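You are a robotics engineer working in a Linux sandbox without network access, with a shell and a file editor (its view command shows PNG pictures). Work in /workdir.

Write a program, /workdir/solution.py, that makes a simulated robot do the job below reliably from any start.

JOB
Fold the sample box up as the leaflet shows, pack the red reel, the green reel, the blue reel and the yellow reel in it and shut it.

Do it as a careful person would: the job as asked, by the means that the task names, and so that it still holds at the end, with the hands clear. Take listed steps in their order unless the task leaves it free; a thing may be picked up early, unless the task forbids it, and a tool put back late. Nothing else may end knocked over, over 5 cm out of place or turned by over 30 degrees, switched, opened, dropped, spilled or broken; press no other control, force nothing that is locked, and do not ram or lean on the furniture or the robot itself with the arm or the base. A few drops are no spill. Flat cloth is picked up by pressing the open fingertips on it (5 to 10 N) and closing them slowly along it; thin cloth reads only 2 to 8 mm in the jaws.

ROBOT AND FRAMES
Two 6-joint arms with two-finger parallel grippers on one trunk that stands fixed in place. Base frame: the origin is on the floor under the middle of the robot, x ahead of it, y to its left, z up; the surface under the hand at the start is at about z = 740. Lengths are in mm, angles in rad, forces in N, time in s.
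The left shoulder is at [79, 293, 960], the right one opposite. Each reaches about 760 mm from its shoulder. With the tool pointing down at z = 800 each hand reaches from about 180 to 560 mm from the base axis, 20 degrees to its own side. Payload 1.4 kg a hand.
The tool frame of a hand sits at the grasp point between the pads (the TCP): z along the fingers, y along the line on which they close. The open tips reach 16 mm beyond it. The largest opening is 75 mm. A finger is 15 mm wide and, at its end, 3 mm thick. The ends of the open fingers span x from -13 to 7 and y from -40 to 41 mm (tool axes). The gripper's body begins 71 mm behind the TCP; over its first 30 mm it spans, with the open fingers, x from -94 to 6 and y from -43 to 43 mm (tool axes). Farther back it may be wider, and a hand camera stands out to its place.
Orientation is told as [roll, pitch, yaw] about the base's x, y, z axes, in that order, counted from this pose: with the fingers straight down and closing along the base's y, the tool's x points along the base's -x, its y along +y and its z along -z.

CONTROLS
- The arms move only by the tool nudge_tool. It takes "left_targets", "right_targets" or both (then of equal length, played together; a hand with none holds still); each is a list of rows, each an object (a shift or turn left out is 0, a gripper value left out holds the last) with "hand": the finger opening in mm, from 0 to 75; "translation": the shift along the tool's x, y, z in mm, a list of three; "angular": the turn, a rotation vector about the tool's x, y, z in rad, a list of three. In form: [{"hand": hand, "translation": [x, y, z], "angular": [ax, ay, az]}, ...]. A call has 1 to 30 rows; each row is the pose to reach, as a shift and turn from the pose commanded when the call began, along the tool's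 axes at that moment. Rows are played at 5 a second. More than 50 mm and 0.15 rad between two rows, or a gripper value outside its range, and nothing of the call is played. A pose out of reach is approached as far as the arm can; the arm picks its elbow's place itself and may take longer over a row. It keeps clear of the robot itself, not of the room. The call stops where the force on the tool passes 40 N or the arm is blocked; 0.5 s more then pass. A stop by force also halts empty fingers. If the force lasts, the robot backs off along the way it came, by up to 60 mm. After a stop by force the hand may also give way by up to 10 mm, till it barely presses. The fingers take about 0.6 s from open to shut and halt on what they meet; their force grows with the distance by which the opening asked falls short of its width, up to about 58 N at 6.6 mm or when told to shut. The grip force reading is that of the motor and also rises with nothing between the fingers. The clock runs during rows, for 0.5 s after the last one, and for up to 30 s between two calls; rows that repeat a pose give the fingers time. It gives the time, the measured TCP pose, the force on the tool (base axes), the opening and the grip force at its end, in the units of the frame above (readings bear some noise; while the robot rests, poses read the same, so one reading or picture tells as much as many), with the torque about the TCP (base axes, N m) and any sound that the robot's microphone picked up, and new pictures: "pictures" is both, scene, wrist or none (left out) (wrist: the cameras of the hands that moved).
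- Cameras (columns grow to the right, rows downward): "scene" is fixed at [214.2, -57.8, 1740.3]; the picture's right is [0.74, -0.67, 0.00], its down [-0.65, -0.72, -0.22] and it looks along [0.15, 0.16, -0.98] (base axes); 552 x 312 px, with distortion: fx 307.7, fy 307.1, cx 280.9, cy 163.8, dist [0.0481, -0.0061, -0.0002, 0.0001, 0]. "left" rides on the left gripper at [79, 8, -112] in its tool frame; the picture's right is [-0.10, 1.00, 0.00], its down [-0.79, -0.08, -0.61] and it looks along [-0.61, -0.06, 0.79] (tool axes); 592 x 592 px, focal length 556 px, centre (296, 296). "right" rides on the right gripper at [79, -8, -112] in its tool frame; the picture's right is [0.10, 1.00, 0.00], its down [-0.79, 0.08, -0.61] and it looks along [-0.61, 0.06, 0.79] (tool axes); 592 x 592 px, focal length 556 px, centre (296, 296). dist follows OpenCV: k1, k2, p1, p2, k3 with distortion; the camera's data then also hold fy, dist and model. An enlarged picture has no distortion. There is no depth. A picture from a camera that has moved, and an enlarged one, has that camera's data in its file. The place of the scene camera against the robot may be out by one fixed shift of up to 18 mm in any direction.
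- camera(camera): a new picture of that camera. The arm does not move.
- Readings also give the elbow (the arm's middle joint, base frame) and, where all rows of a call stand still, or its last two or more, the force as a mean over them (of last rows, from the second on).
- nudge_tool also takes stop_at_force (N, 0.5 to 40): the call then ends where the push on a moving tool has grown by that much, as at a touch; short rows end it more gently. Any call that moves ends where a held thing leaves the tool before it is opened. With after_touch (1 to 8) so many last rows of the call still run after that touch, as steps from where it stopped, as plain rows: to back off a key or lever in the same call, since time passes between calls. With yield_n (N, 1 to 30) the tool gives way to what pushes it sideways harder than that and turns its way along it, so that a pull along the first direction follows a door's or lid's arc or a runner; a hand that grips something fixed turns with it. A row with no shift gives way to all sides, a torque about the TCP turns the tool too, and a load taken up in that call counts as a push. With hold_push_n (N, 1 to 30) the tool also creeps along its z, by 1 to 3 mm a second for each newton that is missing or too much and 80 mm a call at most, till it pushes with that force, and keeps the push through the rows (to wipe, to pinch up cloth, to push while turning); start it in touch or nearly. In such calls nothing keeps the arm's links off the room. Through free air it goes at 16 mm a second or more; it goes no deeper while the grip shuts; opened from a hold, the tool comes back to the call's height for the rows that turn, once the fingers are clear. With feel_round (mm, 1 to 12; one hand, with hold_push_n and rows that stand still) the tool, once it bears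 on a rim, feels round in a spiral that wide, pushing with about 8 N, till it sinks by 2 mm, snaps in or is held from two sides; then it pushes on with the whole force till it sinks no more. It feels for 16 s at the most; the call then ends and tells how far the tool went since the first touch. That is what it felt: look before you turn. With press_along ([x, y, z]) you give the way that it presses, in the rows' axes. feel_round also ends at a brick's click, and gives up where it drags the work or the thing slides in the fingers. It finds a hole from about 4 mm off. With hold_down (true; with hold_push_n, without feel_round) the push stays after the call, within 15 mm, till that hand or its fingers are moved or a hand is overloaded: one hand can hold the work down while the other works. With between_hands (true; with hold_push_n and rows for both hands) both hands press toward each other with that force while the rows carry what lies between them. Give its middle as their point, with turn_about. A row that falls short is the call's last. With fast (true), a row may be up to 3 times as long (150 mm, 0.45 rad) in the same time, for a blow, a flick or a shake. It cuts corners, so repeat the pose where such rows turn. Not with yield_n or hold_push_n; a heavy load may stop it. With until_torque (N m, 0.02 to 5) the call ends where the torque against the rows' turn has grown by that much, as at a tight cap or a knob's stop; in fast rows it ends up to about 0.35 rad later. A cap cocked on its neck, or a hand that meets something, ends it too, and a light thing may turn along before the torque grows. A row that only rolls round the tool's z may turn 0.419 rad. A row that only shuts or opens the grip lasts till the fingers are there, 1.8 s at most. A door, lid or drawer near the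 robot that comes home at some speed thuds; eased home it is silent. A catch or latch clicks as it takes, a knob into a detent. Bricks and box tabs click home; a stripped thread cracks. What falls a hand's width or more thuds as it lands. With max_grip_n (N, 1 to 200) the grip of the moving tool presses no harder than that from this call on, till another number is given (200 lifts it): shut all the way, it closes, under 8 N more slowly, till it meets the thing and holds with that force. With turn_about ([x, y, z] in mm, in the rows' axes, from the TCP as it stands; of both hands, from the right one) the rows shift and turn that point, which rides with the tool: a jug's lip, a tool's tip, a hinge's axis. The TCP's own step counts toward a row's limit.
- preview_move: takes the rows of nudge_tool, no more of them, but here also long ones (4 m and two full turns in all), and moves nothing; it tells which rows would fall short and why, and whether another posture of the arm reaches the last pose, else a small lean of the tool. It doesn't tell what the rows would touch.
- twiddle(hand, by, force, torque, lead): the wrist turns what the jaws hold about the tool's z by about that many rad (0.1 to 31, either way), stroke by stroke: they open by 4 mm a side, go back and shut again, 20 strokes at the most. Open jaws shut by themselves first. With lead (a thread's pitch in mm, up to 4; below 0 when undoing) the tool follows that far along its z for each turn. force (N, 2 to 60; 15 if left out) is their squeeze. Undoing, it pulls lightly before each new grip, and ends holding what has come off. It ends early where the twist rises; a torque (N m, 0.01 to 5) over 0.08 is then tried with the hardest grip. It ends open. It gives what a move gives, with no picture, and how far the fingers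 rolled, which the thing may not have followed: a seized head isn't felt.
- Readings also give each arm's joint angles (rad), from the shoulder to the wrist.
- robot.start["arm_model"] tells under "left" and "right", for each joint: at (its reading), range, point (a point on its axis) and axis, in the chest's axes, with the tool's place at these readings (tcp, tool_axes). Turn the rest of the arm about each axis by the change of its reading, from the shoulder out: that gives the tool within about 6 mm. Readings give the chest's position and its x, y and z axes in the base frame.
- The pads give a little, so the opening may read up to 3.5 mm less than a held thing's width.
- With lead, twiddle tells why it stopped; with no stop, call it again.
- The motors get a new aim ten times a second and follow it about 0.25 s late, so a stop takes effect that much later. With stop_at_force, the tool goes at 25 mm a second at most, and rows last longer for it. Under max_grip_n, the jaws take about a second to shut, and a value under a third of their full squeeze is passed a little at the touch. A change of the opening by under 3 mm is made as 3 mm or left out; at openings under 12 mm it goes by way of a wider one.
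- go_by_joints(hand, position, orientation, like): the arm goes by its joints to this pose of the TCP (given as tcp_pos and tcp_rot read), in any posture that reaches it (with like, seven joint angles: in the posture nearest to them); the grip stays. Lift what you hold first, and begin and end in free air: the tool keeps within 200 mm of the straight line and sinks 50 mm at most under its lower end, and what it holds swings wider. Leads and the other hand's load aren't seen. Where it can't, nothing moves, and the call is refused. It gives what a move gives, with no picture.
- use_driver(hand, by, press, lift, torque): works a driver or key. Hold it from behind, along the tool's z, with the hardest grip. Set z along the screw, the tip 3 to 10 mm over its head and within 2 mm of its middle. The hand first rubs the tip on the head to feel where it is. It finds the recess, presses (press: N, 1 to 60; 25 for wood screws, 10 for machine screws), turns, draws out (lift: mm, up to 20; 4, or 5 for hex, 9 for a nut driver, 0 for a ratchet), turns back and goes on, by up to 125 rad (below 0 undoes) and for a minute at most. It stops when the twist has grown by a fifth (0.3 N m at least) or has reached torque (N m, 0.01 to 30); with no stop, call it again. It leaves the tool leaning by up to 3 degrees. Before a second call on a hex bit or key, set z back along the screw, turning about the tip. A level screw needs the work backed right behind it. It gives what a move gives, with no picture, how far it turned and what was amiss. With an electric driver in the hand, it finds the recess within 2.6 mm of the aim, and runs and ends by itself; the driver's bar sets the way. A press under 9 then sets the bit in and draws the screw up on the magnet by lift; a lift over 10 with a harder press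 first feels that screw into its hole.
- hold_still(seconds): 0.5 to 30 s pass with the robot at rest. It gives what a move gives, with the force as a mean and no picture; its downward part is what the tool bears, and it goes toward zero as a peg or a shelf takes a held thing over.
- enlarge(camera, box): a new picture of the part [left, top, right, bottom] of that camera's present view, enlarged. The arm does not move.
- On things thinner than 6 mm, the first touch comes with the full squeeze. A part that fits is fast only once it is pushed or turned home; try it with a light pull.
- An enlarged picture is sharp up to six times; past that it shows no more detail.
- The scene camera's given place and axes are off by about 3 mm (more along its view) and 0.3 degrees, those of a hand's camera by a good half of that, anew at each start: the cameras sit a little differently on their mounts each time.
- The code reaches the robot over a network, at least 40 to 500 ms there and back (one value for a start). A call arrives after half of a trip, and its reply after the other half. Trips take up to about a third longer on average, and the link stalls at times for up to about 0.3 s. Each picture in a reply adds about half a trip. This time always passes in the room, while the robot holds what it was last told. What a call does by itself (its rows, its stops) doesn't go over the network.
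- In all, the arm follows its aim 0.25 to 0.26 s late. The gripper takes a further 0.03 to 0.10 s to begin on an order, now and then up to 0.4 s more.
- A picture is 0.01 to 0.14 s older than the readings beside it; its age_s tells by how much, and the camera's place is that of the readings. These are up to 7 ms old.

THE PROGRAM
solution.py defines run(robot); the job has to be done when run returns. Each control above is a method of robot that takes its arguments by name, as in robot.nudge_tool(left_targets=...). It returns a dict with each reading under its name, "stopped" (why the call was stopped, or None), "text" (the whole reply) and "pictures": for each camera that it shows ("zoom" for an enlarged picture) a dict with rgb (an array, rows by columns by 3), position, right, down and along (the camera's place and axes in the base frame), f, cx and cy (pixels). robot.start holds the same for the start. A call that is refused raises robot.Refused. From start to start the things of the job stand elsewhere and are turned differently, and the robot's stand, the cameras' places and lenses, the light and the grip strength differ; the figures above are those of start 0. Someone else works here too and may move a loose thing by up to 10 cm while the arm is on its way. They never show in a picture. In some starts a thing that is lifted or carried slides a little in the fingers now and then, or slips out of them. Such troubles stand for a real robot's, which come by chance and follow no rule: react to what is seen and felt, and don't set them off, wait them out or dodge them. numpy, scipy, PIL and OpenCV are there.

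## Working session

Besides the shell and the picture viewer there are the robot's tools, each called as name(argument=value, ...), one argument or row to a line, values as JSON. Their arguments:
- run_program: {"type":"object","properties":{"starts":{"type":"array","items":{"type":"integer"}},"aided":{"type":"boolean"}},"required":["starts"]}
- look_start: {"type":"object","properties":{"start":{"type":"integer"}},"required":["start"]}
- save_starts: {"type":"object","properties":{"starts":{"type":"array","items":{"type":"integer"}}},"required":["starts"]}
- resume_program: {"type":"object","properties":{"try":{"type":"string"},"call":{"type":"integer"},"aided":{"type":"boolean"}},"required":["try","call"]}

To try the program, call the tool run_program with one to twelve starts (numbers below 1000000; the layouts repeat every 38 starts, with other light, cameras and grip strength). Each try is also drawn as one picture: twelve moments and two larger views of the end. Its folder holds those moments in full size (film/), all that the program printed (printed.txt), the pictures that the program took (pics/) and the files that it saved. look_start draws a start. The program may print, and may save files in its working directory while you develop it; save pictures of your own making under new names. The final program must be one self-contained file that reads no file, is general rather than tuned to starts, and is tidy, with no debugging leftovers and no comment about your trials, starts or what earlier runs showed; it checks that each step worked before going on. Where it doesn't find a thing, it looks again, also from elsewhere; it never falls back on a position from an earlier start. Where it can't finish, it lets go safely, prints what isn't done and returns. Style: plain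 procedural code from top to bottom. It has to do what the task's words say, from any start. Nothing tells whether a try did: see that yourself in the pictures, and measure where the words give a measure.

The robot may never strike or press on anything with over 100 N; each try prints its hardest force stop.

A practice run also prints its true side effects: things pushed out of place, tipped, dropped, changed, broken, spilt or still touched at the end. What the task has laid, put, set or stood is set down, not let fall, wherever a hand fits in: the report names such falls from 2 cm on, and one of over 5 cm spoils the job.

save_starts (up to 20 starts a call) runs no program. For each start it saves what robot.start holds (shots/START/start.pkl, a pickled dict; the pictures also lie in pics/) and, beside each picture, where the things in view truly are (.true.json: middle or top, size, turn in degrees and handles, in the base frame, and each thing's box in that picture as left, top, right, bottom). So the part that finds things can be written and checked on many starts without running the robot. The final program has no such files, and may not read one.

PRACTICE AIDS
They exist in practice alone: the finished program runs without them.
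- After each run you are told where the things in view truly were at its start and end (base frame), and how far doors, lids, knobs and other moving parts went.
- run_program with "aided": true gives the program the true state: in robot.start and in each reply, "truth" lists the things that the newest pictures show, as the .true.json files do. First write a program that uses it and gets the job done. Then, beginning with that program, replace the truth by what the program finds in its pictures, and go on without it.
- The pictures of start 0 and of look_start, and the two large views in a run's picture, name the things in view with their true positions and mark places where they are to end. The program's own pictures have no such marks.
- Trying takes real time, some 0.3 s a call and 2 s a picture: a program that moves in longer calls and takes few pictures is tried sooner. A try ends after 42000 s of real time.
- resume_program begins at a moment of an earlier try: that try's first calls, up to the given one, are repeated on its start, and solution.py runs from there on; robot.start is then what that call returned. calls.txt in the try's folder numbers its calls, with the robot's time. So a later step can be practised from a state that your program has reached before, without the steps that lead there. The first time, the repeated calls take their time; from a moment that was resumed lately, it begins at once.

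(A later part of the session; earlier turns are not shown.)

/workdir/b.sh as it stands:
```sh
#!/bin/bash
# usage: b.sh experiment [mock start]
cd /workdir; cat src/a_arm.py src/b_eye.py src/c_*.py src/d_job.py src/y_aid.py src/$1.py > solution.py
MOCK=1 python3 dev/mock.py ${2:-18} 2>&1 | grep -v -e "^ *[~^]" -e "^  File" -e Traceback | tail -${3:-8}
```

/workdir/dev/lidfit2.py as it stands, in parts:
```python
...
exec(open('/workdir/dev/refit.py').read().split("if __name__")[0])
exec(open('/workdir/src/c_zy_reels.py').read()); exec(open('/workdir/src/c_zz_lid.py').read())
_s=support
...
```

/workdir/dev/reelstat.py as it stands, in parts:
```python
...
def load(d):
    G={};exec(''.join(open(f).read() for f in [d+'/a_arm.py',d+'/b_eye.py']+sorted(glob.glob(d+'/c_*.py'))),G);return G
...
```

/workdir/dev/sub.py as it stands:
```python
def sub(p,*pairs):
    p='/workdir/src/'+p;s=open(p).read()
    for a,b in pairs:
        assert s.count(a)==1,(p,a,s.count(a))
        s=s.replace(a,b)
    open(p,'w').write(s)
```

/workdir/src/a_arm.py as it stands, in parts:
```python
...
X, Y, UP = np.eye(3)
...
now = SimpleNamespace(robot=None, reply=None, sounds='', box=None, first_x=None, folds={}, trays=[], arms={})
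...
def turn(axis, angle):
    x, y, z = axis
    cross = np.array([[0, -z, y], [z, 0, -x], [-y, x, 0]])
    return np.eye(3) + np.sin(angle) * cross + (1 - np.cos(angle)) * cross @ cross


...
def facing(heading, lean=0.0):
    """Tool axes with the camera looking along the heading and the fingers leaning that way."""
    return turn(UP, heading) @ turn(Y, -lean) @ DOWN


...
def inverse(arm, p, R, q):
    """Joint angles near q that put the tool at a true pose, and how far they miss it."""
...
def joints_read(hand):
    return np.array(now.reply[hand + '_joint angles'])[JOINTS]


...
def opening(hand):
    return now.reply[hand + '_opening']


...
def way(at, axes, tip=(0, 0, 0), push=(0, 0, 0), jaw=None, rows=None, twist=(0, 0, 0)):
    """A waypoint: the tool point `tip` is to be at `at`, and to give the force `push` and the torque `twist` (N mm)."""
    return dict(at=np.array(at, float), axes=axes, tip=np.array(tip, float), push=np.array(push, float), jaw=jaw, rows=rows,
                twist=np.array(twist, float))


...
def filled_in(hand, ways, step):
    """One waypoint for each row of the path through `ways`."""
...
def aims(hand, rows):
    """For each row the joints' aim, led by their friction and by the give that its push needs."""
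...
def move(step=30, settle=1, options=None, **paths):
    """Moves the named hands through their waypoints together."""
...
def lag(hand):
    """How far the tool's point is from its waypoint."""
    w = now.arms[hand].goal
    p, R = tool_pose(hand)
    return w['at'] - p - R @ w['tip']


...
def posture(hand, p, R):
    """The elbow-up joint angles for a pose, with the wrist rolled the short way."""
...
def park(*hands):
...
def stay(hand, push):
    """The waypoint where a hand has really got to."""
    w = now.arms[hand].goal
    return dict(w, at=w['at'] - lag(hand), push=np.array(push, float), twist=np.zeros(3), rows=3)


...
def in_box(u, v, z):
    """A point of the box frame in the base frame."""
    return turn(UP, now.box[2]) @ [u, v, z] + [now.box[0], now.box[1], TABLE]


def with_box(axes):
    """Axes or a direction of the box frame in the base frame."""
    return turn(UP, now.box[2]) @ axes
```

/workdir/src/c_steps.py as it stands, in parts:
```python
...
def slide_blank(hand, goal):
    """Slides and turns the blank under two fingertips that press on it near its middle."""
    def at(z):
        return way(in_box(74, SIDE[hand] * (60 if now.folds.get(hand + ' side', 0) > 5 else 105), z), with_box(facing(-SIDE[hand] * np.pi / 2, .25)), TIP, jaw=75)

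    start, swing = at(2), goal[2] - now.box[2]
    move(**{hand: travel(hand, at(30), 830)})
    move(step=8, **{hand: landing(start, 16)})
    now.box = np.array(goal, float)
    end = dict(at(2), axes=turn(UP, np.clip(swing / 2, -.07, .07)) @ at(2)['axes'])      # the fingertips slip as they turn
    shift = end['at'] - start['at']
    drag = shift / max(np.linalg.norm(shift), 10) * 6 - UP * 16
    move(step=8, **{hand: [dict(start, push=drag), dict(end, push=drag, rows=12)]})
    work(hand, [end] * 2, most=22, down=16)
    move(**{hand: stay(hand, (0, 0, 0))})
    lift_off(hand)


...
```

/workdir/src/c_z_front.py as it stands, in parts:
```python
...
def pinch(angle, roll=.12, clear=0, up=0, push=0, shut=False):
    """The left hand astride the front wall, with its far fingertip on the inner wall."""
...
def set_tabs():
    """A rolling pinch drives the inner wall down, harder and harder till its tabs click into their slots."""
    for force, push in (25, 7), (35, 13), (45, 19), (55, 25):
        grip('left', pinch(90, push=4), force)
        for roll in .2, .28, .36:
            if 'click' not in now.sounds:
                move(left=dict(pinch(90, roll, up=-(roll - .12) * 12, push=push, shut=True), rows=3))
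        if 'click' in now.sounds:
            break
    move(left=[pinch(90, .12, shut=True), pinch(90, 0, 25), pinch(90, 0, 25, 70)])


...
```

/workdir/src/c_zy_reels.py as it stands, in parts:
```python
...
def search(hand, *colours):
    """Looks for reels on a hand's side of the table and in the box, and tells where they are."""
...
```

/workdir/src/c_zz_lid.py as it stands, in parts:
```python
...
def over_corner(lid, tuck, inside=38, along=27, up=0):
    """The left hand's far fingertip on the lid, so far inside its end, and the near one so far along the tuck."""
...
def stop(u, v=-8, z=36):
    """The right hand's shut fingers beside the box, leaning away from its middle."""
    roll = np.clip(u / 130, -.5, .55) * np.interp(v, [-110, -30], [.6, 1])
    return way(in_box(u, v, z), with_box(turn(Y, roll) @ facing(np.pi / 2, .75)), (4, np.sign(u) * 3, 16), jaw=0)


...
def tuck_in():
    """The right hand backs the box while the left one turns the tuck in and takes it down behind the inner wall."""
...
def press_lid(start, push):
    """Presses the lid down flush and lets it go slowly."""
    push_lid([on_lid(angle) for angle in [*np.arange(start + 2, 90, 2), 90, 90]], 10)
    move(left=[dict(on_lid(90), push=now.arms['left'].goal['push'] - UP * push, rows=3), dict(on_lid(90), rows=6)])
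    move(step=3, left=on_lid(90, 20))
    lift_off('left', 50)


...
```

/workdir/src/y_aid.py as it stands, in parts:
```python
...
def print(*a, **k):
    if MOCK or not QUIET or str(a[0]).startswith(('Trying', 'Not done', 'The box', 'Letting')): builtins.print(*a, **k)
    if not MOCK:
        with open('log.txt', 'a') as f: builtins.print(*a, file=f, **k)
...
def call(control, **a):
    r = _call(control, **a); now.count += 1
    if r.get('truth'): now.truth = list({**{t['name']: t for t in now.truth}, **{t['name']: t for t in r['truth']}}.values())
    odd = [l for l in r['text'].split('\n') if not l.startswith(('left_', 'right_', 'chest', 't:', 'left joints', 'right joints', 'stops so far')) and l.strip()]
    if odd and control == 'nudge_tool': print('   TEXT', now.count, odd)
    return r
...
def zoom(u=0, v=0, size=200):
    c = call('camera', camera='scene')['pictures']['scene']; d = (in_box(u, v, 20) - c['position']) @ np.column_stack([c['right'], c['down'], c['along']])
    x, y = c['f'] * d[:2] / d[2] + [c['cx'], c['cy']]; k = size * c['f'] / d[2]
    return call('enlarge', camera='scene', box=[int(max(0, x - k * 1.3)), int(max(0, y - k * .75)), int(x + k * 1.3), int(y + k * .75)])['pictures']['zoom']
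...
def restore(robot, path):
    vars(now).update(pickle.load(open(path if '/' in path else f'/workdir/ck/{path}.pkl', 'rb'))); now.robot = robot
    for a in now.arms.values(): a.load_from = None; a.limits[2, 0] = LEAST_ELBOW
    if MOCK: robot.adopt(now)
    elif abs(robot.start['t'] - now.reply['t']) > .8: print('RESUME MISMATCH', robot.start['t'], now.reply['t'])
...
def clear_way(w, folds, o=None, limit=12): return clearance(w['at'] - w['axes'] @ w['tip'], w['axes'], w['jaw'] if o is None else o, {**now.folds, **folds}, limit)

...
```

```bash
cd /workdir; sed -n 783,800p runs/143_start49/calls.txt | cut -c1-260; ls runs/143_start49/pics | tail -30; ls runs/143_start49/*.pkl | grep ck; python3 - <<'E'
import pickle,numpy as np
s=pickle.load(open('shots/18/start.pkl','rb'))
print(np.array(s['arm_model']['right']['range']))
print(np.array(s['arm_model']['right']['axis']))
print(np.array(s['arm_model']['right']['point']))
print(np.array(s['arm_model']['right']['at']))
E
```

```text
783 2041.7 s nudge_tool
784 2042.0 s camera
785 2044.3 s nudge_tool
786 2048.6 s nudge_tool
787 2051.3 s nudge_tool
788 2053.5 s nudge_tool
789 2055.9 s nudge_tool
790 2058.5 s nudge_tool
791 2059.5 s go_by_joints
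792 2064.6 s nudge_tool
793 2067.6 s nudge_tool
794 2068.6 s go_by_joints
795 2074.4 s nudge_tool
796 2079.7 s nudge_tool
797 2080.0 s camera
798 2084.9 s nudge_tool
799 2085.2 s camera
800 2093.2 s nudge_tool
753_right.json
753_right.png
756_right.json
756_right.png
764_right.json
764_right.png
766_right.json
766_right.png
769_left.json
769_left.png
771_left.json
771_left.png
780_left.json
780_left.png
782_left.json
782_left.png
838_scene.json
838_scene.png
851_left.json
851_left.png
853_left.json
853_left.png
883_scene.json
883_scene.png
897_left.json
897_left.png
899_left.json
899_left.png
928_scene.json
928_scene.png
runs/143_start49/ck162.pkl
runs/143_start49/ck2.pkl
runs/143_start49/ck217.pkl
runs/143_start49/ck262.pkl
runs/143_start49/ck296.pkl
runs/143_start49/ck382.pkl
runs/143_start49/ck441.pkl
runs/143_start49/ck495.pkl
runs/143_start49/ck578.pkl
runs/143_start49/ck630.pkl
runs/143_start49/ck651.pkl
runs/143_start49/ck670.pkl
runs/143_start49/ck695.pkl
runs/143_start49/ck714.pkl
runs/143_start49/ck784.pkl
runs/143_start49/ck829.pkl
runs/143_start49/ck874.pkl
runs/143_start49/ck98.pkl
[[-2.58309  3.01942]
 [-1.53589  2.05949]
 [ 0.       0.     ]
 [ 0.03491  3.05433]
 [-1.53589  1.53589]
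 [ 0.03491  3.10669]
 [-2.05949  2.05949]]
[[ 0.000e+00  0.000e+00  1.000e+00]
 [-5.099e-01  8.602e-01  0.000e+00]
 [ 0.000e+00  0.000e+00  0.000e+00]
 [-5.099e-01  8.602e-01  0.000e+00]
 [-5.099e-01  8.602e-01  0.000e+00]
 [-8.602e-01 -5.099e-01 -9.800e-03]
 [ 1.160e-02 -4.000e-04 -9.999e-01]]
[[  60.  -300.   -40.9]
 [  77.2 -289.8    0. ]
 [  77.2 -289.8    0. ]
 [ 135.8 -255.1  255.1]
 [ 352.  -126.9  234. ]
 [ 386.6 -106.4  160.4]
 [ 353.  -126.5  124.7]]
[0.53512 0.26093 0.      1.63363 1.23726 1.57708 0.5311 ]
```

View /workdir/runs/143_start49/film.png

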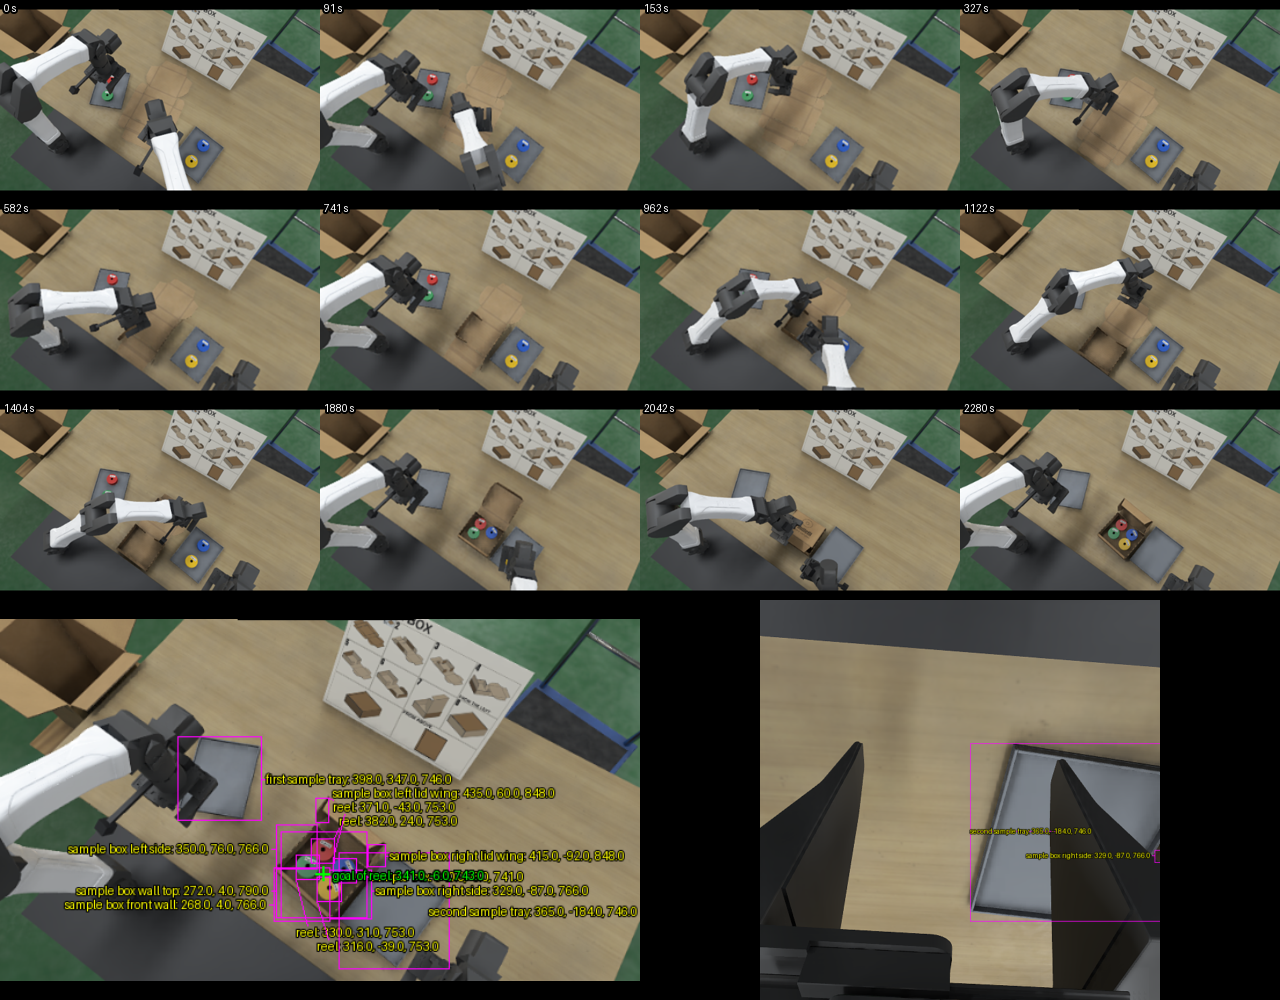

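```bash
cd /workdir; cat > src/e1.py <<'E'
def show(tag):
    arm = now.arms['right']
    print(tag, 'read', joints_read('right'), 'aim', arm.aim, 'F', now.reply['right_force'], 'lag', lag('right'), 'sent-read', arm.sent[0] - now.reply['right_tcp_pos'], 'elbow', now.reply['right_elbow'])
def run(robot):
    restore(robot, '/workdir/runs/143_start49/ck784.pkl')
    print(now.arms['right'].error, now.box)
    for w in stop(90, -110, 70), stop(90, -50, 57), stop(90, 10, 45), stop(81, 10), stop(73, 10): print(clear_way(w, dict(back=87, lid=67), 0, 40))
    push = now.arms['left'].goal['push']
    move(left=[dict(over_corner(67, 68, 20, 31, up), push=push, rows=3) for up in (9, 0)])
    show('0')
    move(step=20, right=[stop(90, -110, 70), stop(90, 10, 45)])
    show('1'); zoom(60, -60, 250)
    aim = aims('right', filled_in('right', [stop(81, 10), stop(73, 10)], 5))
    for a in aim: print(a.aim)
    try: move(step=5, right=[stop(81, 10), stop(73, 10)])
    except Trouble as t: print(t); print(now.reply['text'])
    show('2'); zoom(60, -60, 250); call('camera', camera='left'); call('camera', camera='right')
QUIET = False
E
./b.sh e1 11 20
```

```text
[ 0.    0.05 -0.05 -0.1  -0.01  0.02 -8.2  -6.16  2.05  0.01 -0.01  0.02 -3.49  0.29  1.18  0.    0.    0.  ] [370.71   6.49  -0.02]
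{'back': '38@[0,3,16]'}
{'back': '15@[7,3,16]', 'lid': '15@[7,3,16]', 'right side': '34@[7,6,6]', 'right back ear': '24@[7,3,16]'}
{'back': '14@[7,3,16]', 'lid': '15@[7,5,10]', 'left back ear': '29@[0,3,16]', 'right back ear': '36@[7,10,-6]'}
{'base': '31@[7,-3,16]', 'back': '5@[7,3,16]', 'lid': '8@[7,9,-4]', 'left back ear': '21@[-8,3,16]', 'right back ear': '26@[7,12,-12]', 'table': '31'}
{'base': '29@[7,-3,16]', 'back': '-1@[4,4,12]', 'lid': '-0@[7,9,-4]', 'left back ear': '14@[-8,3,16]', 'right back ear': '21@[7,12,-14]', 'table': '31'}
0 read [ 0.53 -0.06  2.77 -0.15  1.1  -0.98] aim [ 0.53 -0.06  2.77 -0.15  1.1  -0.98] F [-0.4, 0.5, -2.9] lag [0. 0. 0.] sent-read [0. 0. 0.] elbow [64.1, -297.9, 1223.8]
   lean 785 0.03 True [461.  -2. 789.] [ 0.39  1.43  0.37  1.38  0.69 -0.94]
1 read [ 0.41  1.41  0.41  1.42  0.68 -0.9 ] aim [ 0.41  1.41  0.41  1.42  0.68 -0.9 ] F [-0.4, 0.5, -2.9] lag [0. 0. 0.] sent-read [0. 0. 0.] elbow [64.1, -297.9, 1223.8]
   lean 788 0.06 True [458.  15. 782.] [ 0.41  1.45  0.37  1.32  0.68 -0.87]
[ 0.42  1.41  0.41  1.43  0.68 -0.9 ]
[ 0.42  1.42  0.41  1.43  0.68 -0.91]
[ 0.42  1.43  0.41  1.44  0.68 -0.92]
[ 0.42  1.43  0.41  1.45  0.68 -0.93]
[ 0.43  1.43  0.41  1.47  0.68 -0.94]
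2 read [ 0.43  1.43  0.41  1.47  0.68 -0.94] aim [ 0.43  1.43  0.41  1.47  0.68 -0.94] F [-0.4, 0.5, -2.9] lag [0. 0. 0.] sent-read [0. 0. 0.] elbow [64.1, -297.9, 1223.8]
mock ok 9 calls
```

resume_program(
  try="143_start49",
  call=784,
  aided=true,
)

```text
start 49: the program ran to its end; ended at 2054 s after 9 calls; force stops 1, the hardest at 40 N; side effects: sample box lid is still touched; sample box flap is still touched; picture: runs/144_start49/film.png
truly, at the start (base frame, mm): sample box middle [412.0, 100.0, 741.0], turned -81.0 degrees; reel middle [439.0, 366.0, 754.0], turned 114.0 degrees; sample box inside top [413.0, 100.0, 743.0], turned -81.0 degrees; reel middle [357.0, 329.0, 754.0], turned 114.0 degrees; reel middle [409.0, -188.0, 754.0], turned 85.0 degrees; reel middle [320.0, -180.0, 754.0], turned 85.0 degrees; sample box right front ear middle [332.0, -20.0, 741.0], turned to -0.0 degrees (shut 90.0, open 0.0); first sample tray middle [398.0, 347.0, 746.0], turned 114.0 degrees; sample box left side middle [396.0, 204.0, 741.0], turned to -0.0 degrees (shut 90.0, open 0.0); sample box left front ear middle [299.0, 189.0, 741.0], turned to -0.0 degrees (shut 90.0, open 0.0); sample box inner wall middle [263.0, 77.0, 741.0], turned to 0.0 degrees (shut 90.0, open 0.0); sample box wall top middle [290.0, 81.0, 741.0], turned to -0.0 degrees (shut 90.0, open 0.0); sample box front wall middle [317.0, 85.0, 741.0], turned to -0.0 degrees (shut 90.0, open 0.0); sample box left back ear middle [490.0, 218.0, 741.0], turned to 0.0 degrees (shut 90.0, open 0.0); sample box right side middle [428.0, -5.0, 741.0], turned to -0.0 degrees (shut 90.0, open 0.0); second sample tray middle [365.0, -184.0, 746.0], turned 85.0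 degrees
truly, at the end (base frame, mm): sample box middle [351.0, -2.0, 741.0], turned -89.0 degrees; reel middle [385.0, -35.0, 753.0], turned 69.0 degrees; reel middle [332.0, -39.0, 753.0], turned 63.0 degrees; sample box lid flap middle [284.0, -3.0, 819.0], turned to 69.4 degrees (shut 90.0, open 0.0); sample box back wall middle [423.0, -1.0, 766.0], turned to 90.6 degrees (shut 90.0, open 0.0); sample box wall top middle [283.0, -3.0, 790.0], turned to 87.4 degrees (shut 90.0, open 0.0); sample box right back ear middle [418.0, -56.0, 766.0], turned to 94.5 degrees (shut 90.0, open 0.0); sample box lid middle [359.0, -2.0, 812.0], turned to 69.9 degrees (shut 90.0, open 0.0); sample box inner wall middle [286.0, -3.0, 766.0], turned to 91.8 degrees (shut 90.0, open 0.0); sample box front wall middle [279.0, -3.0, 766.0], turned to 89.4 degrees (shut 90.0, open 0.0); sample box left lid wing middle [349.0, 75.0, 796.0], turned to 90.1 degrees (shut 90.0, open 0.0); sample box right lid wing middle [352.0, -78.0, 796.0], turned to 92.4 degrees (shut 90.0, open 0.0); sample box left side middle [350.0, 79.0, 766.0], turned to 90.0 degrees (shut 90.0, open 0.0); sample box right side middle [352.0, -84.0, 766.0], turned to 89.1 degrees (shut 90.0, open 0.0); second sample tray middle [365.0, -184.0, 746.0], turned 85.0 degrees; first sample tray middle [398.0, 347.0, 746.0], turned 114.0 degrees
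truly, parts that move: sample box right front ear turns from 90 (shut) to 0 (open) degrees: -0 at the start, -31.6 to 172 on the way, 89.6 at the end; sample box left side turns from 90 (shut) to 0 (open) degrees: -0 at the start, -0 to 145.9 on the way, 90 at the end; sample box left front ear turns from 90 (shut) to 0 (open) degrees: -0 at the start, -26.5 to 172 on the way, 89.6 at the end; sample box inner wall turns from 90 (shut) to 0 (open) degrees: 0 at the start, 0 to 108.8 on the way, 91.8 at the end; sample box wall top turns from 90 (shut) to 0 (open) degrees: -0 at the start, -0 to 97.6 on the way, 87.4 at the end; sample box front wall turns from 90 (shut) to 0 (open) degrees: -0 at the start, -0 to 90.7 on the way, 89.4 at the end; sample box left back ear turns from 90 (shut) to 0 (open) degrees: 0 at the start, -26.5 to 172 on the way, 91.8 at the end; sample box right side turns from 90 (shut) to 0 (open) degrees: -0 at the start, -0 to 147.8 on the way, 89.1 at the end
[ 0.    0.05 -0.05 -0.1  -0.01  0.02 -8.2  -6.16  2.05  0.01 -0.01  0.02 -3.49  0.29  1.18  0.    0.    0.  ] [370.71   6.49  -0.02]
{'back': '38@[0,3,16]'}
{'back': '15@[7,3,16]', 'lid': '15@[7,3,16]', 'right side': '34@[7,6,6]', 'right back ear': '24@[7,3,16]'}
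{'back': '14@[7,3,16]', 'lid': '15@[7,5,10]', 'left back ear': '29@[0,3,16]', 'right back ear': '36@[7,10,-6]'}
{'base': '31@[7,-3,16]', 'back': '5@[7,3,16]', 'lid': '8@[7,9,-4]', 'left back ear': '21@[-8,3,16]', 'right back ear': '26@[7,12,-12]', 'table': '31'}
{'base': '29@[7,-3,16]', 'back': '-1@[4,4,12]', 'lid': '-0@[7,9,-4]', 'left back ear': '14@[-8,3,16]', 'right back ear': '21@[7,12,-14]', 'table': '31'}
0 read [ 0.53 -0.06  2.78 -0.15  1.11 -0.97] aim [ 0.53 -0.06  2.77 -0.15  1.1  -0.98] F [-0.8, 0.7, -2.5] lag [-1.63  0.49 -3.55] sent-read [2.34 2.93 2.22] elbow [64.1, -298.0, 1224.1]
   lean 785 0.03 True [461.  -2. 789.] [ 0.39  1.43  0.37  1.38  0.69 -0.94]
1 read [ 0.41  1.45  0.36  1.46  0.69 -0.9 ] aim [ 0.41  1.41  0.41  1.42  0.68 -0.9 ] F [7.5, 2.4, -2.6] lag [ 7.98  3.17 14.28] sent-read [2.86 4.4  9.64] elbow [319.0, -187.9, 990.9]
   lean 788 0.06 True [458.  15. 782.] [ 0.41  1.45  0.37  1.32  0.68 -0.87]
[ 0.42  1.41  0.41  1.43  0.68 -0.9 ]
[ 0.42  1.42  0.41  1.43  0.68 -0.91]
[ 0.42  1.43  0.41  1.44  0.68 -0.92]
[ 0.42  1.43  0.41  1.45  0.68 -0.93]
[ 0.43  1.43  0.41  1.47  0.68 -0.94]
2 read [ 0.42  1.39  0.41  1.44  0.68 -0.92] aim [ 0.43  1.43  0.41  1.47  0.68 -0.94] F [0.0, 0.4, 3.2] lag [-12.07  -4.6  -16.21] sent-read [-13.07  -2.05 -16.19] elbow [315.1, -185.1, 1008.1]
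```

```bash
cd /workdir; cat dev/mock.py | head -60; cat > /tmp/t1.py <<'E'
import os,sys,glob,pickle,re
os.environ['MOCK']='1'
src=''.join(open(f).read() for f in ['src/a_arm.py','src/b_eye.py']+sorted(glob.glob('src/c_*.py'))+['src/d_job.py','src/y_aid.py'])
exec(src)
def stopx(u,v,z,roll,lean,head=np.pi/2): return way(in_box(u, v, z), with_box(turn(Y, roll) @ facing(head, lean)), (4, np.sign(u) * 3, 16), jaw=0)
def aimq(h,w):
    arm=now.arms[h]; p=w['at']-w['axes']@w['tip']; q,miss=inverse(arm,p,w['axes'],posture(h,p,w['axes'])); return q-arm.error[:6],miss
for run in sorted(glob.glob('runs/14[13]_*')+glob.glob('runs/135_*')):
    m=re.search(r'swing_lid #(\d+)',open(run+'/log.txt').read())
    if not m or not os.path.exists(f'{run}/ck{m[1]}.pkl'): continue
    vars(now).update(pickle.load(open(f'{run}/ck{m[1]}.pkl','rb')))
    out=[]
    for a in (73,10,36,.55,.75),(90,10,45,.55,.75),(73,10,36,.4,.75),(73,10,36,.3,.75),(73,10,36,.55,.9),(73,10,36,.4,.9),(73,-8,36,.55,.75),(73,10,36,.55,.75,1.3),(73,10,36,.55,.75,1.8):
        q,miss=aimq('right',stopx(*a)); out.append(f'{q[2]:.2f}/{q[3]:.2f}' if miss<1 else '   far   ')
    print(run[5:].ljust(12),now.box.round(2)[:2],*out)
E
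python3 /tmp/t1.py
```

```text
import sys,pickle,json,runpy,numpy as np,os
sys.path.insert(0,'/workdir/dev')
exec(open('/workdir/dev/kin.py').read())
from links import *
HAND=np.load('/workdir/ck/hand.npy')
def near(B,k):
    (a,ra),(b,rb)=B;d=np.linalg.norm(a[k][:,None]-b[k],axis=2)-ra[:,None]-rb;i,j=np.unravel_index(d.argmin(),d.shape);H=np.r_[HAND,HAND[HAND[:,1]==1]]
    return [(int(H[n,0]),*H[n,2:5].round().astype(int).tolist()) for n in(i,j)],a[k][i].round().tolist()
class Refused(Exception):pass
class Mock:
    Refused=Refused
    def __init__(s,n):
        s.start=pickle.load(open(f'/workdir/shots/{n}/start.pkl','rb'));s.r=dict(s.start);s.m={h:make_model(s.start,h) for h in('left','right')}
        s.truth=json.load(open(f'/workdir/shots/{n}/pics/000_scene.true.json'))['things'];s.start['truth']=s.truth;s.n=0
        s.pose={h:(np.array(s.r[h+'_tcp_pos']),rpy(s.r[h+'_tcp_rot'])) for h in s.m}
        s.q={h:ik(s.m[h],*s.pose[h],np.array(s.r[h+'_joint angles'])[JOINTS])[0] for h in s.m}
    def out(s,pics=()):
        s.n+=1;r=dict(s.r,truth=s.truth,stopped=None,text='',pictures={k:s.start['pictures'].get(k,s.start['pictures']['scene']) for k in pics})
        for h in s.m:
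            q=np.zeros(7);q[JOINTS]=s.q[h];r[h+'_joint angles']=q.tolist();r[h+'_tcp_pos']=s.pose[h][0].tolist();r[h+'_tcp_rot']=to_rpy(s.pose[h][1]).tolist()
        s.r=r;return r
    def nudge_tool(s,**a):
        hs=[h for h in s.m if h+'_targets' in a];T={h:[(s.q[h],*s.pose[h],s.r[h+'_opening'])] if h not in hs else [] for h in s.m}
        for h in hs:
            rows=a[h+'_targets'];assert 1<=len(rows)<=30;p0,R=s.pose[h];last=s.pose[h];bad=set();gap=99;where=[]
            for w in rows:
                p=p0+R@w.get('translation',[0,0,0]);Rn=R@Rot.from_rotvec(w.get('angular',[0,0,0])).as_matrix()
                assert np.linalg.norm(p-last[0])<=50 and np.linalg.norm(rotvec(last[1].T@Rn))<=.15,'long row';last=p,Rn
                s.q[h],e,mg=ik(s.m[h],p,Rn,s.q[h])
                if e>1 or mg.min()<0:bad.add(f'limit j{mg.argmin()}' if mg.min()<0 else 'reach')
                o=w.get('hand',s.r[h+'_opening']);assert 0<=w.get('hand',0)<=75;o=69 if o==0 and s.r[h+'_opening']>=66 and p[2]<765 else max(o,2.5);s.r[h+'_opening']=o
                T[h].append((s.q[h],p,Rn,o));c=o/2+3.5;V=np.array([[7,c,16],[-8,c,16],[7,c+23,-60],[-80,c+23,-60],[-94,max(c+23,43),-75],[7,72,-100],[86,45,-108],[100,20,-125],[7,20,-100]])
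                V=np.r_[V,V*[1,-1,1]]@Rn.T+p;t=np.linspace(0,1,12)[:,None,None];n=len(V)//2
                P=np.concatenate([(V[[i,i+n]]*t+V[[j,j+n]]*(1-t)).reshape(-1,3) for i,j in[(0,2),(1,3),(3,4),(2,5),(6,7),(6,8)]])
                z=P[(P[:,2]>775)&(P[:,2]<856),0]
                if len(z) and z.min()<166:gap,where=min((gap,where),(z.min()-164,p.round().tolist()));bad.add('platform')
            if bad:print('   MOCK',s.n,h,bad,round(gap),where or p.round())
            s.pose[h]=last
        B=[]
        for h,t in T.items():
            t=t*(len(rows)//len(t));fs=[link_frames(s.m[h]['pt'],s.m[h]['ax'],s.m[h]['at'],*r[:3]) for r in t]
            B.append(balls(HAND,(np.array([[f[0] for f in g] for g in fs]),np.array([[f[1] for f in g] for g in fs])),np.array([r[3] for r in t]),h))
        g=gaps(*B)
        if g.min()<float(os.environ.get('GAP',10)):print('   ARMS',s.n,round(g.min()),[T[h][min(g.argmin(),len(T[h])-1)][1].round().tolist() for h in T],near(B,g.argmin()))
        k=a.get('pictures');return s.out({'wrist':hs,'both':hs+['scene'],'scene':['scene']}.get(k,()))
    def go_by_joints(s,hand,position,orientation,like=None):
        s.pose[hand]=np.array(position),rpy(orientation);s.q[hand]=ik(s.m[hand],*s.pose[hand],s.q[hand],200)[0];return s.out()
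    def adopt(s,now):
        s.r=dict(now.reply);s.truth=now.truth
        for h,a in now.arms.items():
            s.pose[h]=a.sent;s.q[h]=a.aim.copy();s.m[h]=dict(at=a.zero,lim=a.limits,pt=a.points,ax=a.axes,p=a.tcp,R=a.tool)
    def camera(s,camera):return s.out([camera])
    def enlarge(s,camera,box):return s.out(['zoom'])
    def hold_still(s,seconds):return s.out()
    def preview_move(s,**a):return s.out()
os.makedirs('/tmp/mock',exist_ok=True);os.chdir('/tmp/mock')
g=runpy.run_path('/workdir/solution.py');G=g['run'].__globals__
for k in():
    if k in G:G[k]=lambda *a,**k:None
m=Mock(int(sys.argv[1]));g['run'](m);print('mock ok',m.n,'calls')
143_start38  [369.04   4.69] 0.43/1.46    far    0.95/1.06 1.15/0.88 0.90/1.08 1.19/0.81 0.57/1.42 0.97/1.00    far   
143_start41  [374.82   2.75] 0.54/1.29    far    1.00/0.92 1.19/0.74 0.95/0.95 1.22/0.68 0.65/1.27 1.02/0.86    far   
143_start43  [372.53   2.21]    far       far    0.88/1.05 1.10/0.86 0.82/1.09 1.13/0.80 0.25/1.55 0.91/0.99    far   
143_start45  [369.5    3.37] 0.53/1.34    far    0.99/0.98 1.18/0.80 0.94/1.00 1.22/0.73 0.64/1.33 1.00/0.92    far   
143_start49  [370.71   6.49]    far       far    0.95/1.08 1.16/0.89 0.91/1.09 1.20/0.81 0.50/1.48 0.96/1.02    far   
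```

```bash
cd /workdir; cat >> /tmp/t1.py <<'E'
print()
for run in sorted(glob.glob('runs/14[13]_*')):
    m=re.search(r'swing_lid #(\d+)',open(run+'/log.txt').read())
    if not m or not os.path.exists(f'{run}/ck{m[1]}.pkl'): continue
    vars(now).update(pickle.load(open(f'{run}/ck{m[1]}.pkl','rb'))); now.box=np.array([379,10,0.])
    out=[]
    for r,l in (.45,.75),(.42,.75),(.45,.82),(.5,.9):
      for a in (73,10,36),(86,10,42):
        q,miss=aimq('right',stopx(*a,r,l)); out.append(f'{q[2]:.2f}/{q[3]:.2f}' if miss<1 else '   far   ')
    print(run[5:].ljust(12),now.box.round(2)[:2],*out)
for r,l in (.55,.75),(.45,.75),(.42,.75),(.45,.82),(.5,.9):
    for lid in 67,80: print(r,l,clear_way(stopx(73,10,36,r,l),dict(back=90,lid=lid),0,25))
E
python3 /tmp/t1.py | tail -18
cat > src/e1.py <<'E'
def run(robot):
    restore(robot, '/workdir/runs/143_start49/ck784.pkl')
    tuck_in(); press_lid(84, 0); park('left')
QUIET = False
E
GAP=40 ./b.sh e1 11 40 | cut -c1-150 | awk 'NR%3==1'
```

```text
143_start45  [369.5    3.37] 0.53/1.34    far    0.99/0.98 1.18/0.80 0.94/1.00 1.22/0.73 0.64/1.33 1.00/0.92    far   
143_start49  [370.71   6.49]    far       far    0.95/1.08 1.16/0.89 0.91/1.09 1.20/0.81 0.50/1.48 0.96/1.02    far   

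143_start38  [379.  10.] 0.62/1.28    far    0.73/1.20 0.44/1.37 0.81/1.13 0.58/1.26 0.86/1.07 0.66/1.20
143_start41  [379.  10.] 0.81/1.05 0.59/1.19 0.89/0.98 0.70/1.10 0.96/0.91 0.79/1.02 1.00/0.86 0.85/0.96
143_start43  [379.  10.] 0.62/1.22    far    0.73/1.13 0.41/1.32 0.81/1.06 0.58/1.20 0.86/1.00 0.66/1.13
143_start45  [379.  10.] 0.72/1.16 0.40/1.34 0.81/1.08 0.58/1.22 0.88/1.01 0.69/1.14 0.93/0.95 0.75/1.07
143_start49  [379.  10.] 0.59/1.32    far    0.72/1.23 0.29/1.46 0.81/1.15 0.54/1.31 0.86/1.08 0.64/1.23
0.55 0.75 {'back': '-1@[7,3,16]', 'lid': '2@[7,9,-4]', 'left back ear': '14@[-8,3,16]', 'right back ear': '21@[7,12,-14]'}
0.55 0.75 {'back': '-1@[7,3,16]', 'lid': '3@[7,9,-4]', 'left back ear': '14@[-8,3,16]', 'right back ear': '21@[7,12,-14]'}
0.45 0.75 {'back': '-1@[7,3,16]', 'lid': '1@[7,9,-4]', 'left back ear': '14@[-8,3,16]', 'right back ear': '20@[7,12,-14]'}
0.45 0.75 {'back': '-1@[7,3,16]', 'lid': '1@[7,9,-4]', 'left back ear': '14@[-8,3,16]', 'right back ear': '20@[7,12,-14]'}
0.42 0.75 {'back': '-1@[7,3,16]', 'lid': '1@[7,9,-4]', 'left back ear': '13@[-8,3,16]', 'right back ear': '20@[7,12,-14]'}
0.42 0.75 {'back': '-1@[7,3,16]', 'lid': '1@[7,9,-4]', 'left back ear': '13@[-8,3,16]', 'right back ear': '20@[7,12,-14]'}
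0.45 0.82 {'back': '-1@[7,3,16]', 'lid': '0@[7,10,-6]', 'left back ear': '14@[-8,3,16]', 'right back ear': '18@[7,13,-16]'}
0.45 0.82 {'back': '-1@[7,3,16]', 'lid': '1@[7,10,-6]', 'left back ear': '14@[-8,3,16]', 'right back ear': '18@[7,13,-16]'}
0.5 0.9 {'back': '-1@[7,3,16]', 'lid': '0@[7,11,-8]', 'left back ear': '15@[-8,3,16]', 'right back ear': '16@[7,13,-16]', 'table': '20'}
0.5 0.9 {'back': '-1@[7,3,16]', 'lid': '1@[7,11,-8]', 'left back ear': '15@[-8,3,16]', 'right back ear': '16@[7,13,-16]', 'table': '20'}
   lean 785 0.03 True [461.  -2. 789.] [ 0.39  1.43  0.37  1.38  0.69 -0.94]
mock ok 27 calls
```

```bash
cd /workdir; cat dev/sub.py; python3 - <<'E'
import sys; sys.path.insert(0,'dev')
from sub import sub
sub('c_zz_lid.py',("roll = np.clip(u / 130, -.5, .55)","roll = np.clip(u / 130, -.5, .38)"))
sub('c_steps.py',
('''    """Slides and turns the blank under two fingertips that press on it near its middle."""''',
 '''    """Slides the blank under two fingertips that press on it near its middle, by a detour where it has to turn much."""'''),
('''    shift = end['at'] - start['at']
    drag = shift / max(np.linalg.norm(shift), 10) * 6 - UP * 16
    move(step=8, **{hand: [dict(start, push=drag), dict(end, push=drag, rows=12)]})
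''','''    detour = np.clip(150 * abs(swing) - np.linalg.norm(end['at'] - start['at']) / 2, 0, 35)      # it only turns as it slides
    half = dict(start, at=(start['at'] + end['at']) / 2 + X * detour, axes=turn(UP, .6 * swing) @ start['axes'])
    ways = []
    for a, b in (start, half), (half, end):
        drag = (b['at'] - a['at']) / max(np.linalg.norm(b['at'] - a['at']), 5) * 6 - UP * 16
        ways += [dict(a, push=drag), dict(b, push=drag, rows=8)]
    move(step=8, **{hand: ways})
'''))
E
GAP=40 ./b.sh e1 11 40 | cut -c1-150 | awk 'NR%3==1'; GAP=70 ./b.sh e1 11 40 | cut -c1-150 | head -8
```

```text
def sub(p,*pairs):
    p='/workdir/src/'+p;s=open(p).read()
    for a,b in pairs:
        assert s.count(a)==1,(p,a,s.count(a))
        s=s.replace(a,b)
    open(p,'w').write(s)
   ARMS 16 35 [[298.0, 30.0, 813.0], [443.0, -7.0, 797.0]] ([(1, 77, 12, -50), (3, -84, 65, -62)], [402.0, 44.0, 947.0])
   ARMS 7 70 [[317.0, 21.0, 841.0], [443.0, -7.0, 797.0]] ([(3, -24, 23, -29), (3, -84, 65, -62)], [349.0, 19.0, 892.0])
   ARMS 8 66 [[320.0, 21.0, 840.0], [443.0, -7.0, 797.0]] ([(3, -24, 23, -29), (3, -84, 65, -62)], [354.0, 19.0, 890.0])
   ARMS 9 66 [[324.0, 22.0, 840.0], [443.0, -7.0, 797.0]] ([(3, -24, 23, -29), (3, -84, 65, -62)], [354.0, 20.0, 890.0])
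   ARMS 16 35 [[298.0, 30.0, 813.0], [443.0, -7.0, 797.0]] ([(1, 77, 12, -50), (3, -84, 65, -62)], [402.0, 44.0, 947.0])
   ARMS 17 55 [[298.0, 30.0, 813.0], [460.0, -13.0, 790.0]] ([(1, 77, 12, -50), (3, -84, 65, -62)], [402.0, 44.0, 947.0])
mock ok 27 calls
```

```bash
cd /workdir; python3 - <<'E'
import sys; sys.path.insert(0,'dev')
from sub import sub
sub('c_z_front.py',("""    move(left=[pinch(90, .12, shut=True), pinch(90, 0, 25), pinch(90, 0, 25, 70)])""",
"""    move(left=[dict(stay('left', (0, 0, 0)), jaw=opening('left') + 12), pinch(90, 0, 25), pinch(90, 0, 25, 70)])"""))
E
./b.sh e0 17 6 | cut -c1-200; ./b.sh e0 18 3 | cut -c1-200
```

```text
   ARMS 674 10 [[356.0, 36.0, 904.0], [288.0, -16.0, 784.0]] ([(3, -22, -25, 20), (3, -84, 65, -62)], [319.0, 6.0, 901.0])
   ARMS 675 5 [[351.0, 36.0, 901.0], [288.0, -16.0, 784.0]] ([(3, -22, -25, 20), (3, -84, 65, -62)], [314.0, 6.0, 898.0])
   ARMS 676 3 [[346.0, 36.0, 897.0], [288.0, -16.0, 784.0]] ([(3, -22, -25, 20), (3, -84, 65, -62)], [309.0, 6.0, 895.0])
   ARMS 677 2 [[341.0, 36.0, 894.0], [288.0, -16.0, 784.0]] ([(3, -22, -25, 20), (3, -84, 65, -62)], [305.0, 7.0, 891.0])
The box is folded, packed and shut.
mock ok 719 calls
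   ARMS 679 2 [[341.0, 36.0, 894.0], [288.0, -16.0, 784.0]] ([(3, -22, -25, 20), (3, -84, 65, -62)], [305.0, 7.0, 891.0])
The box is folded, packed and shut.
mock ok 721 calls
```

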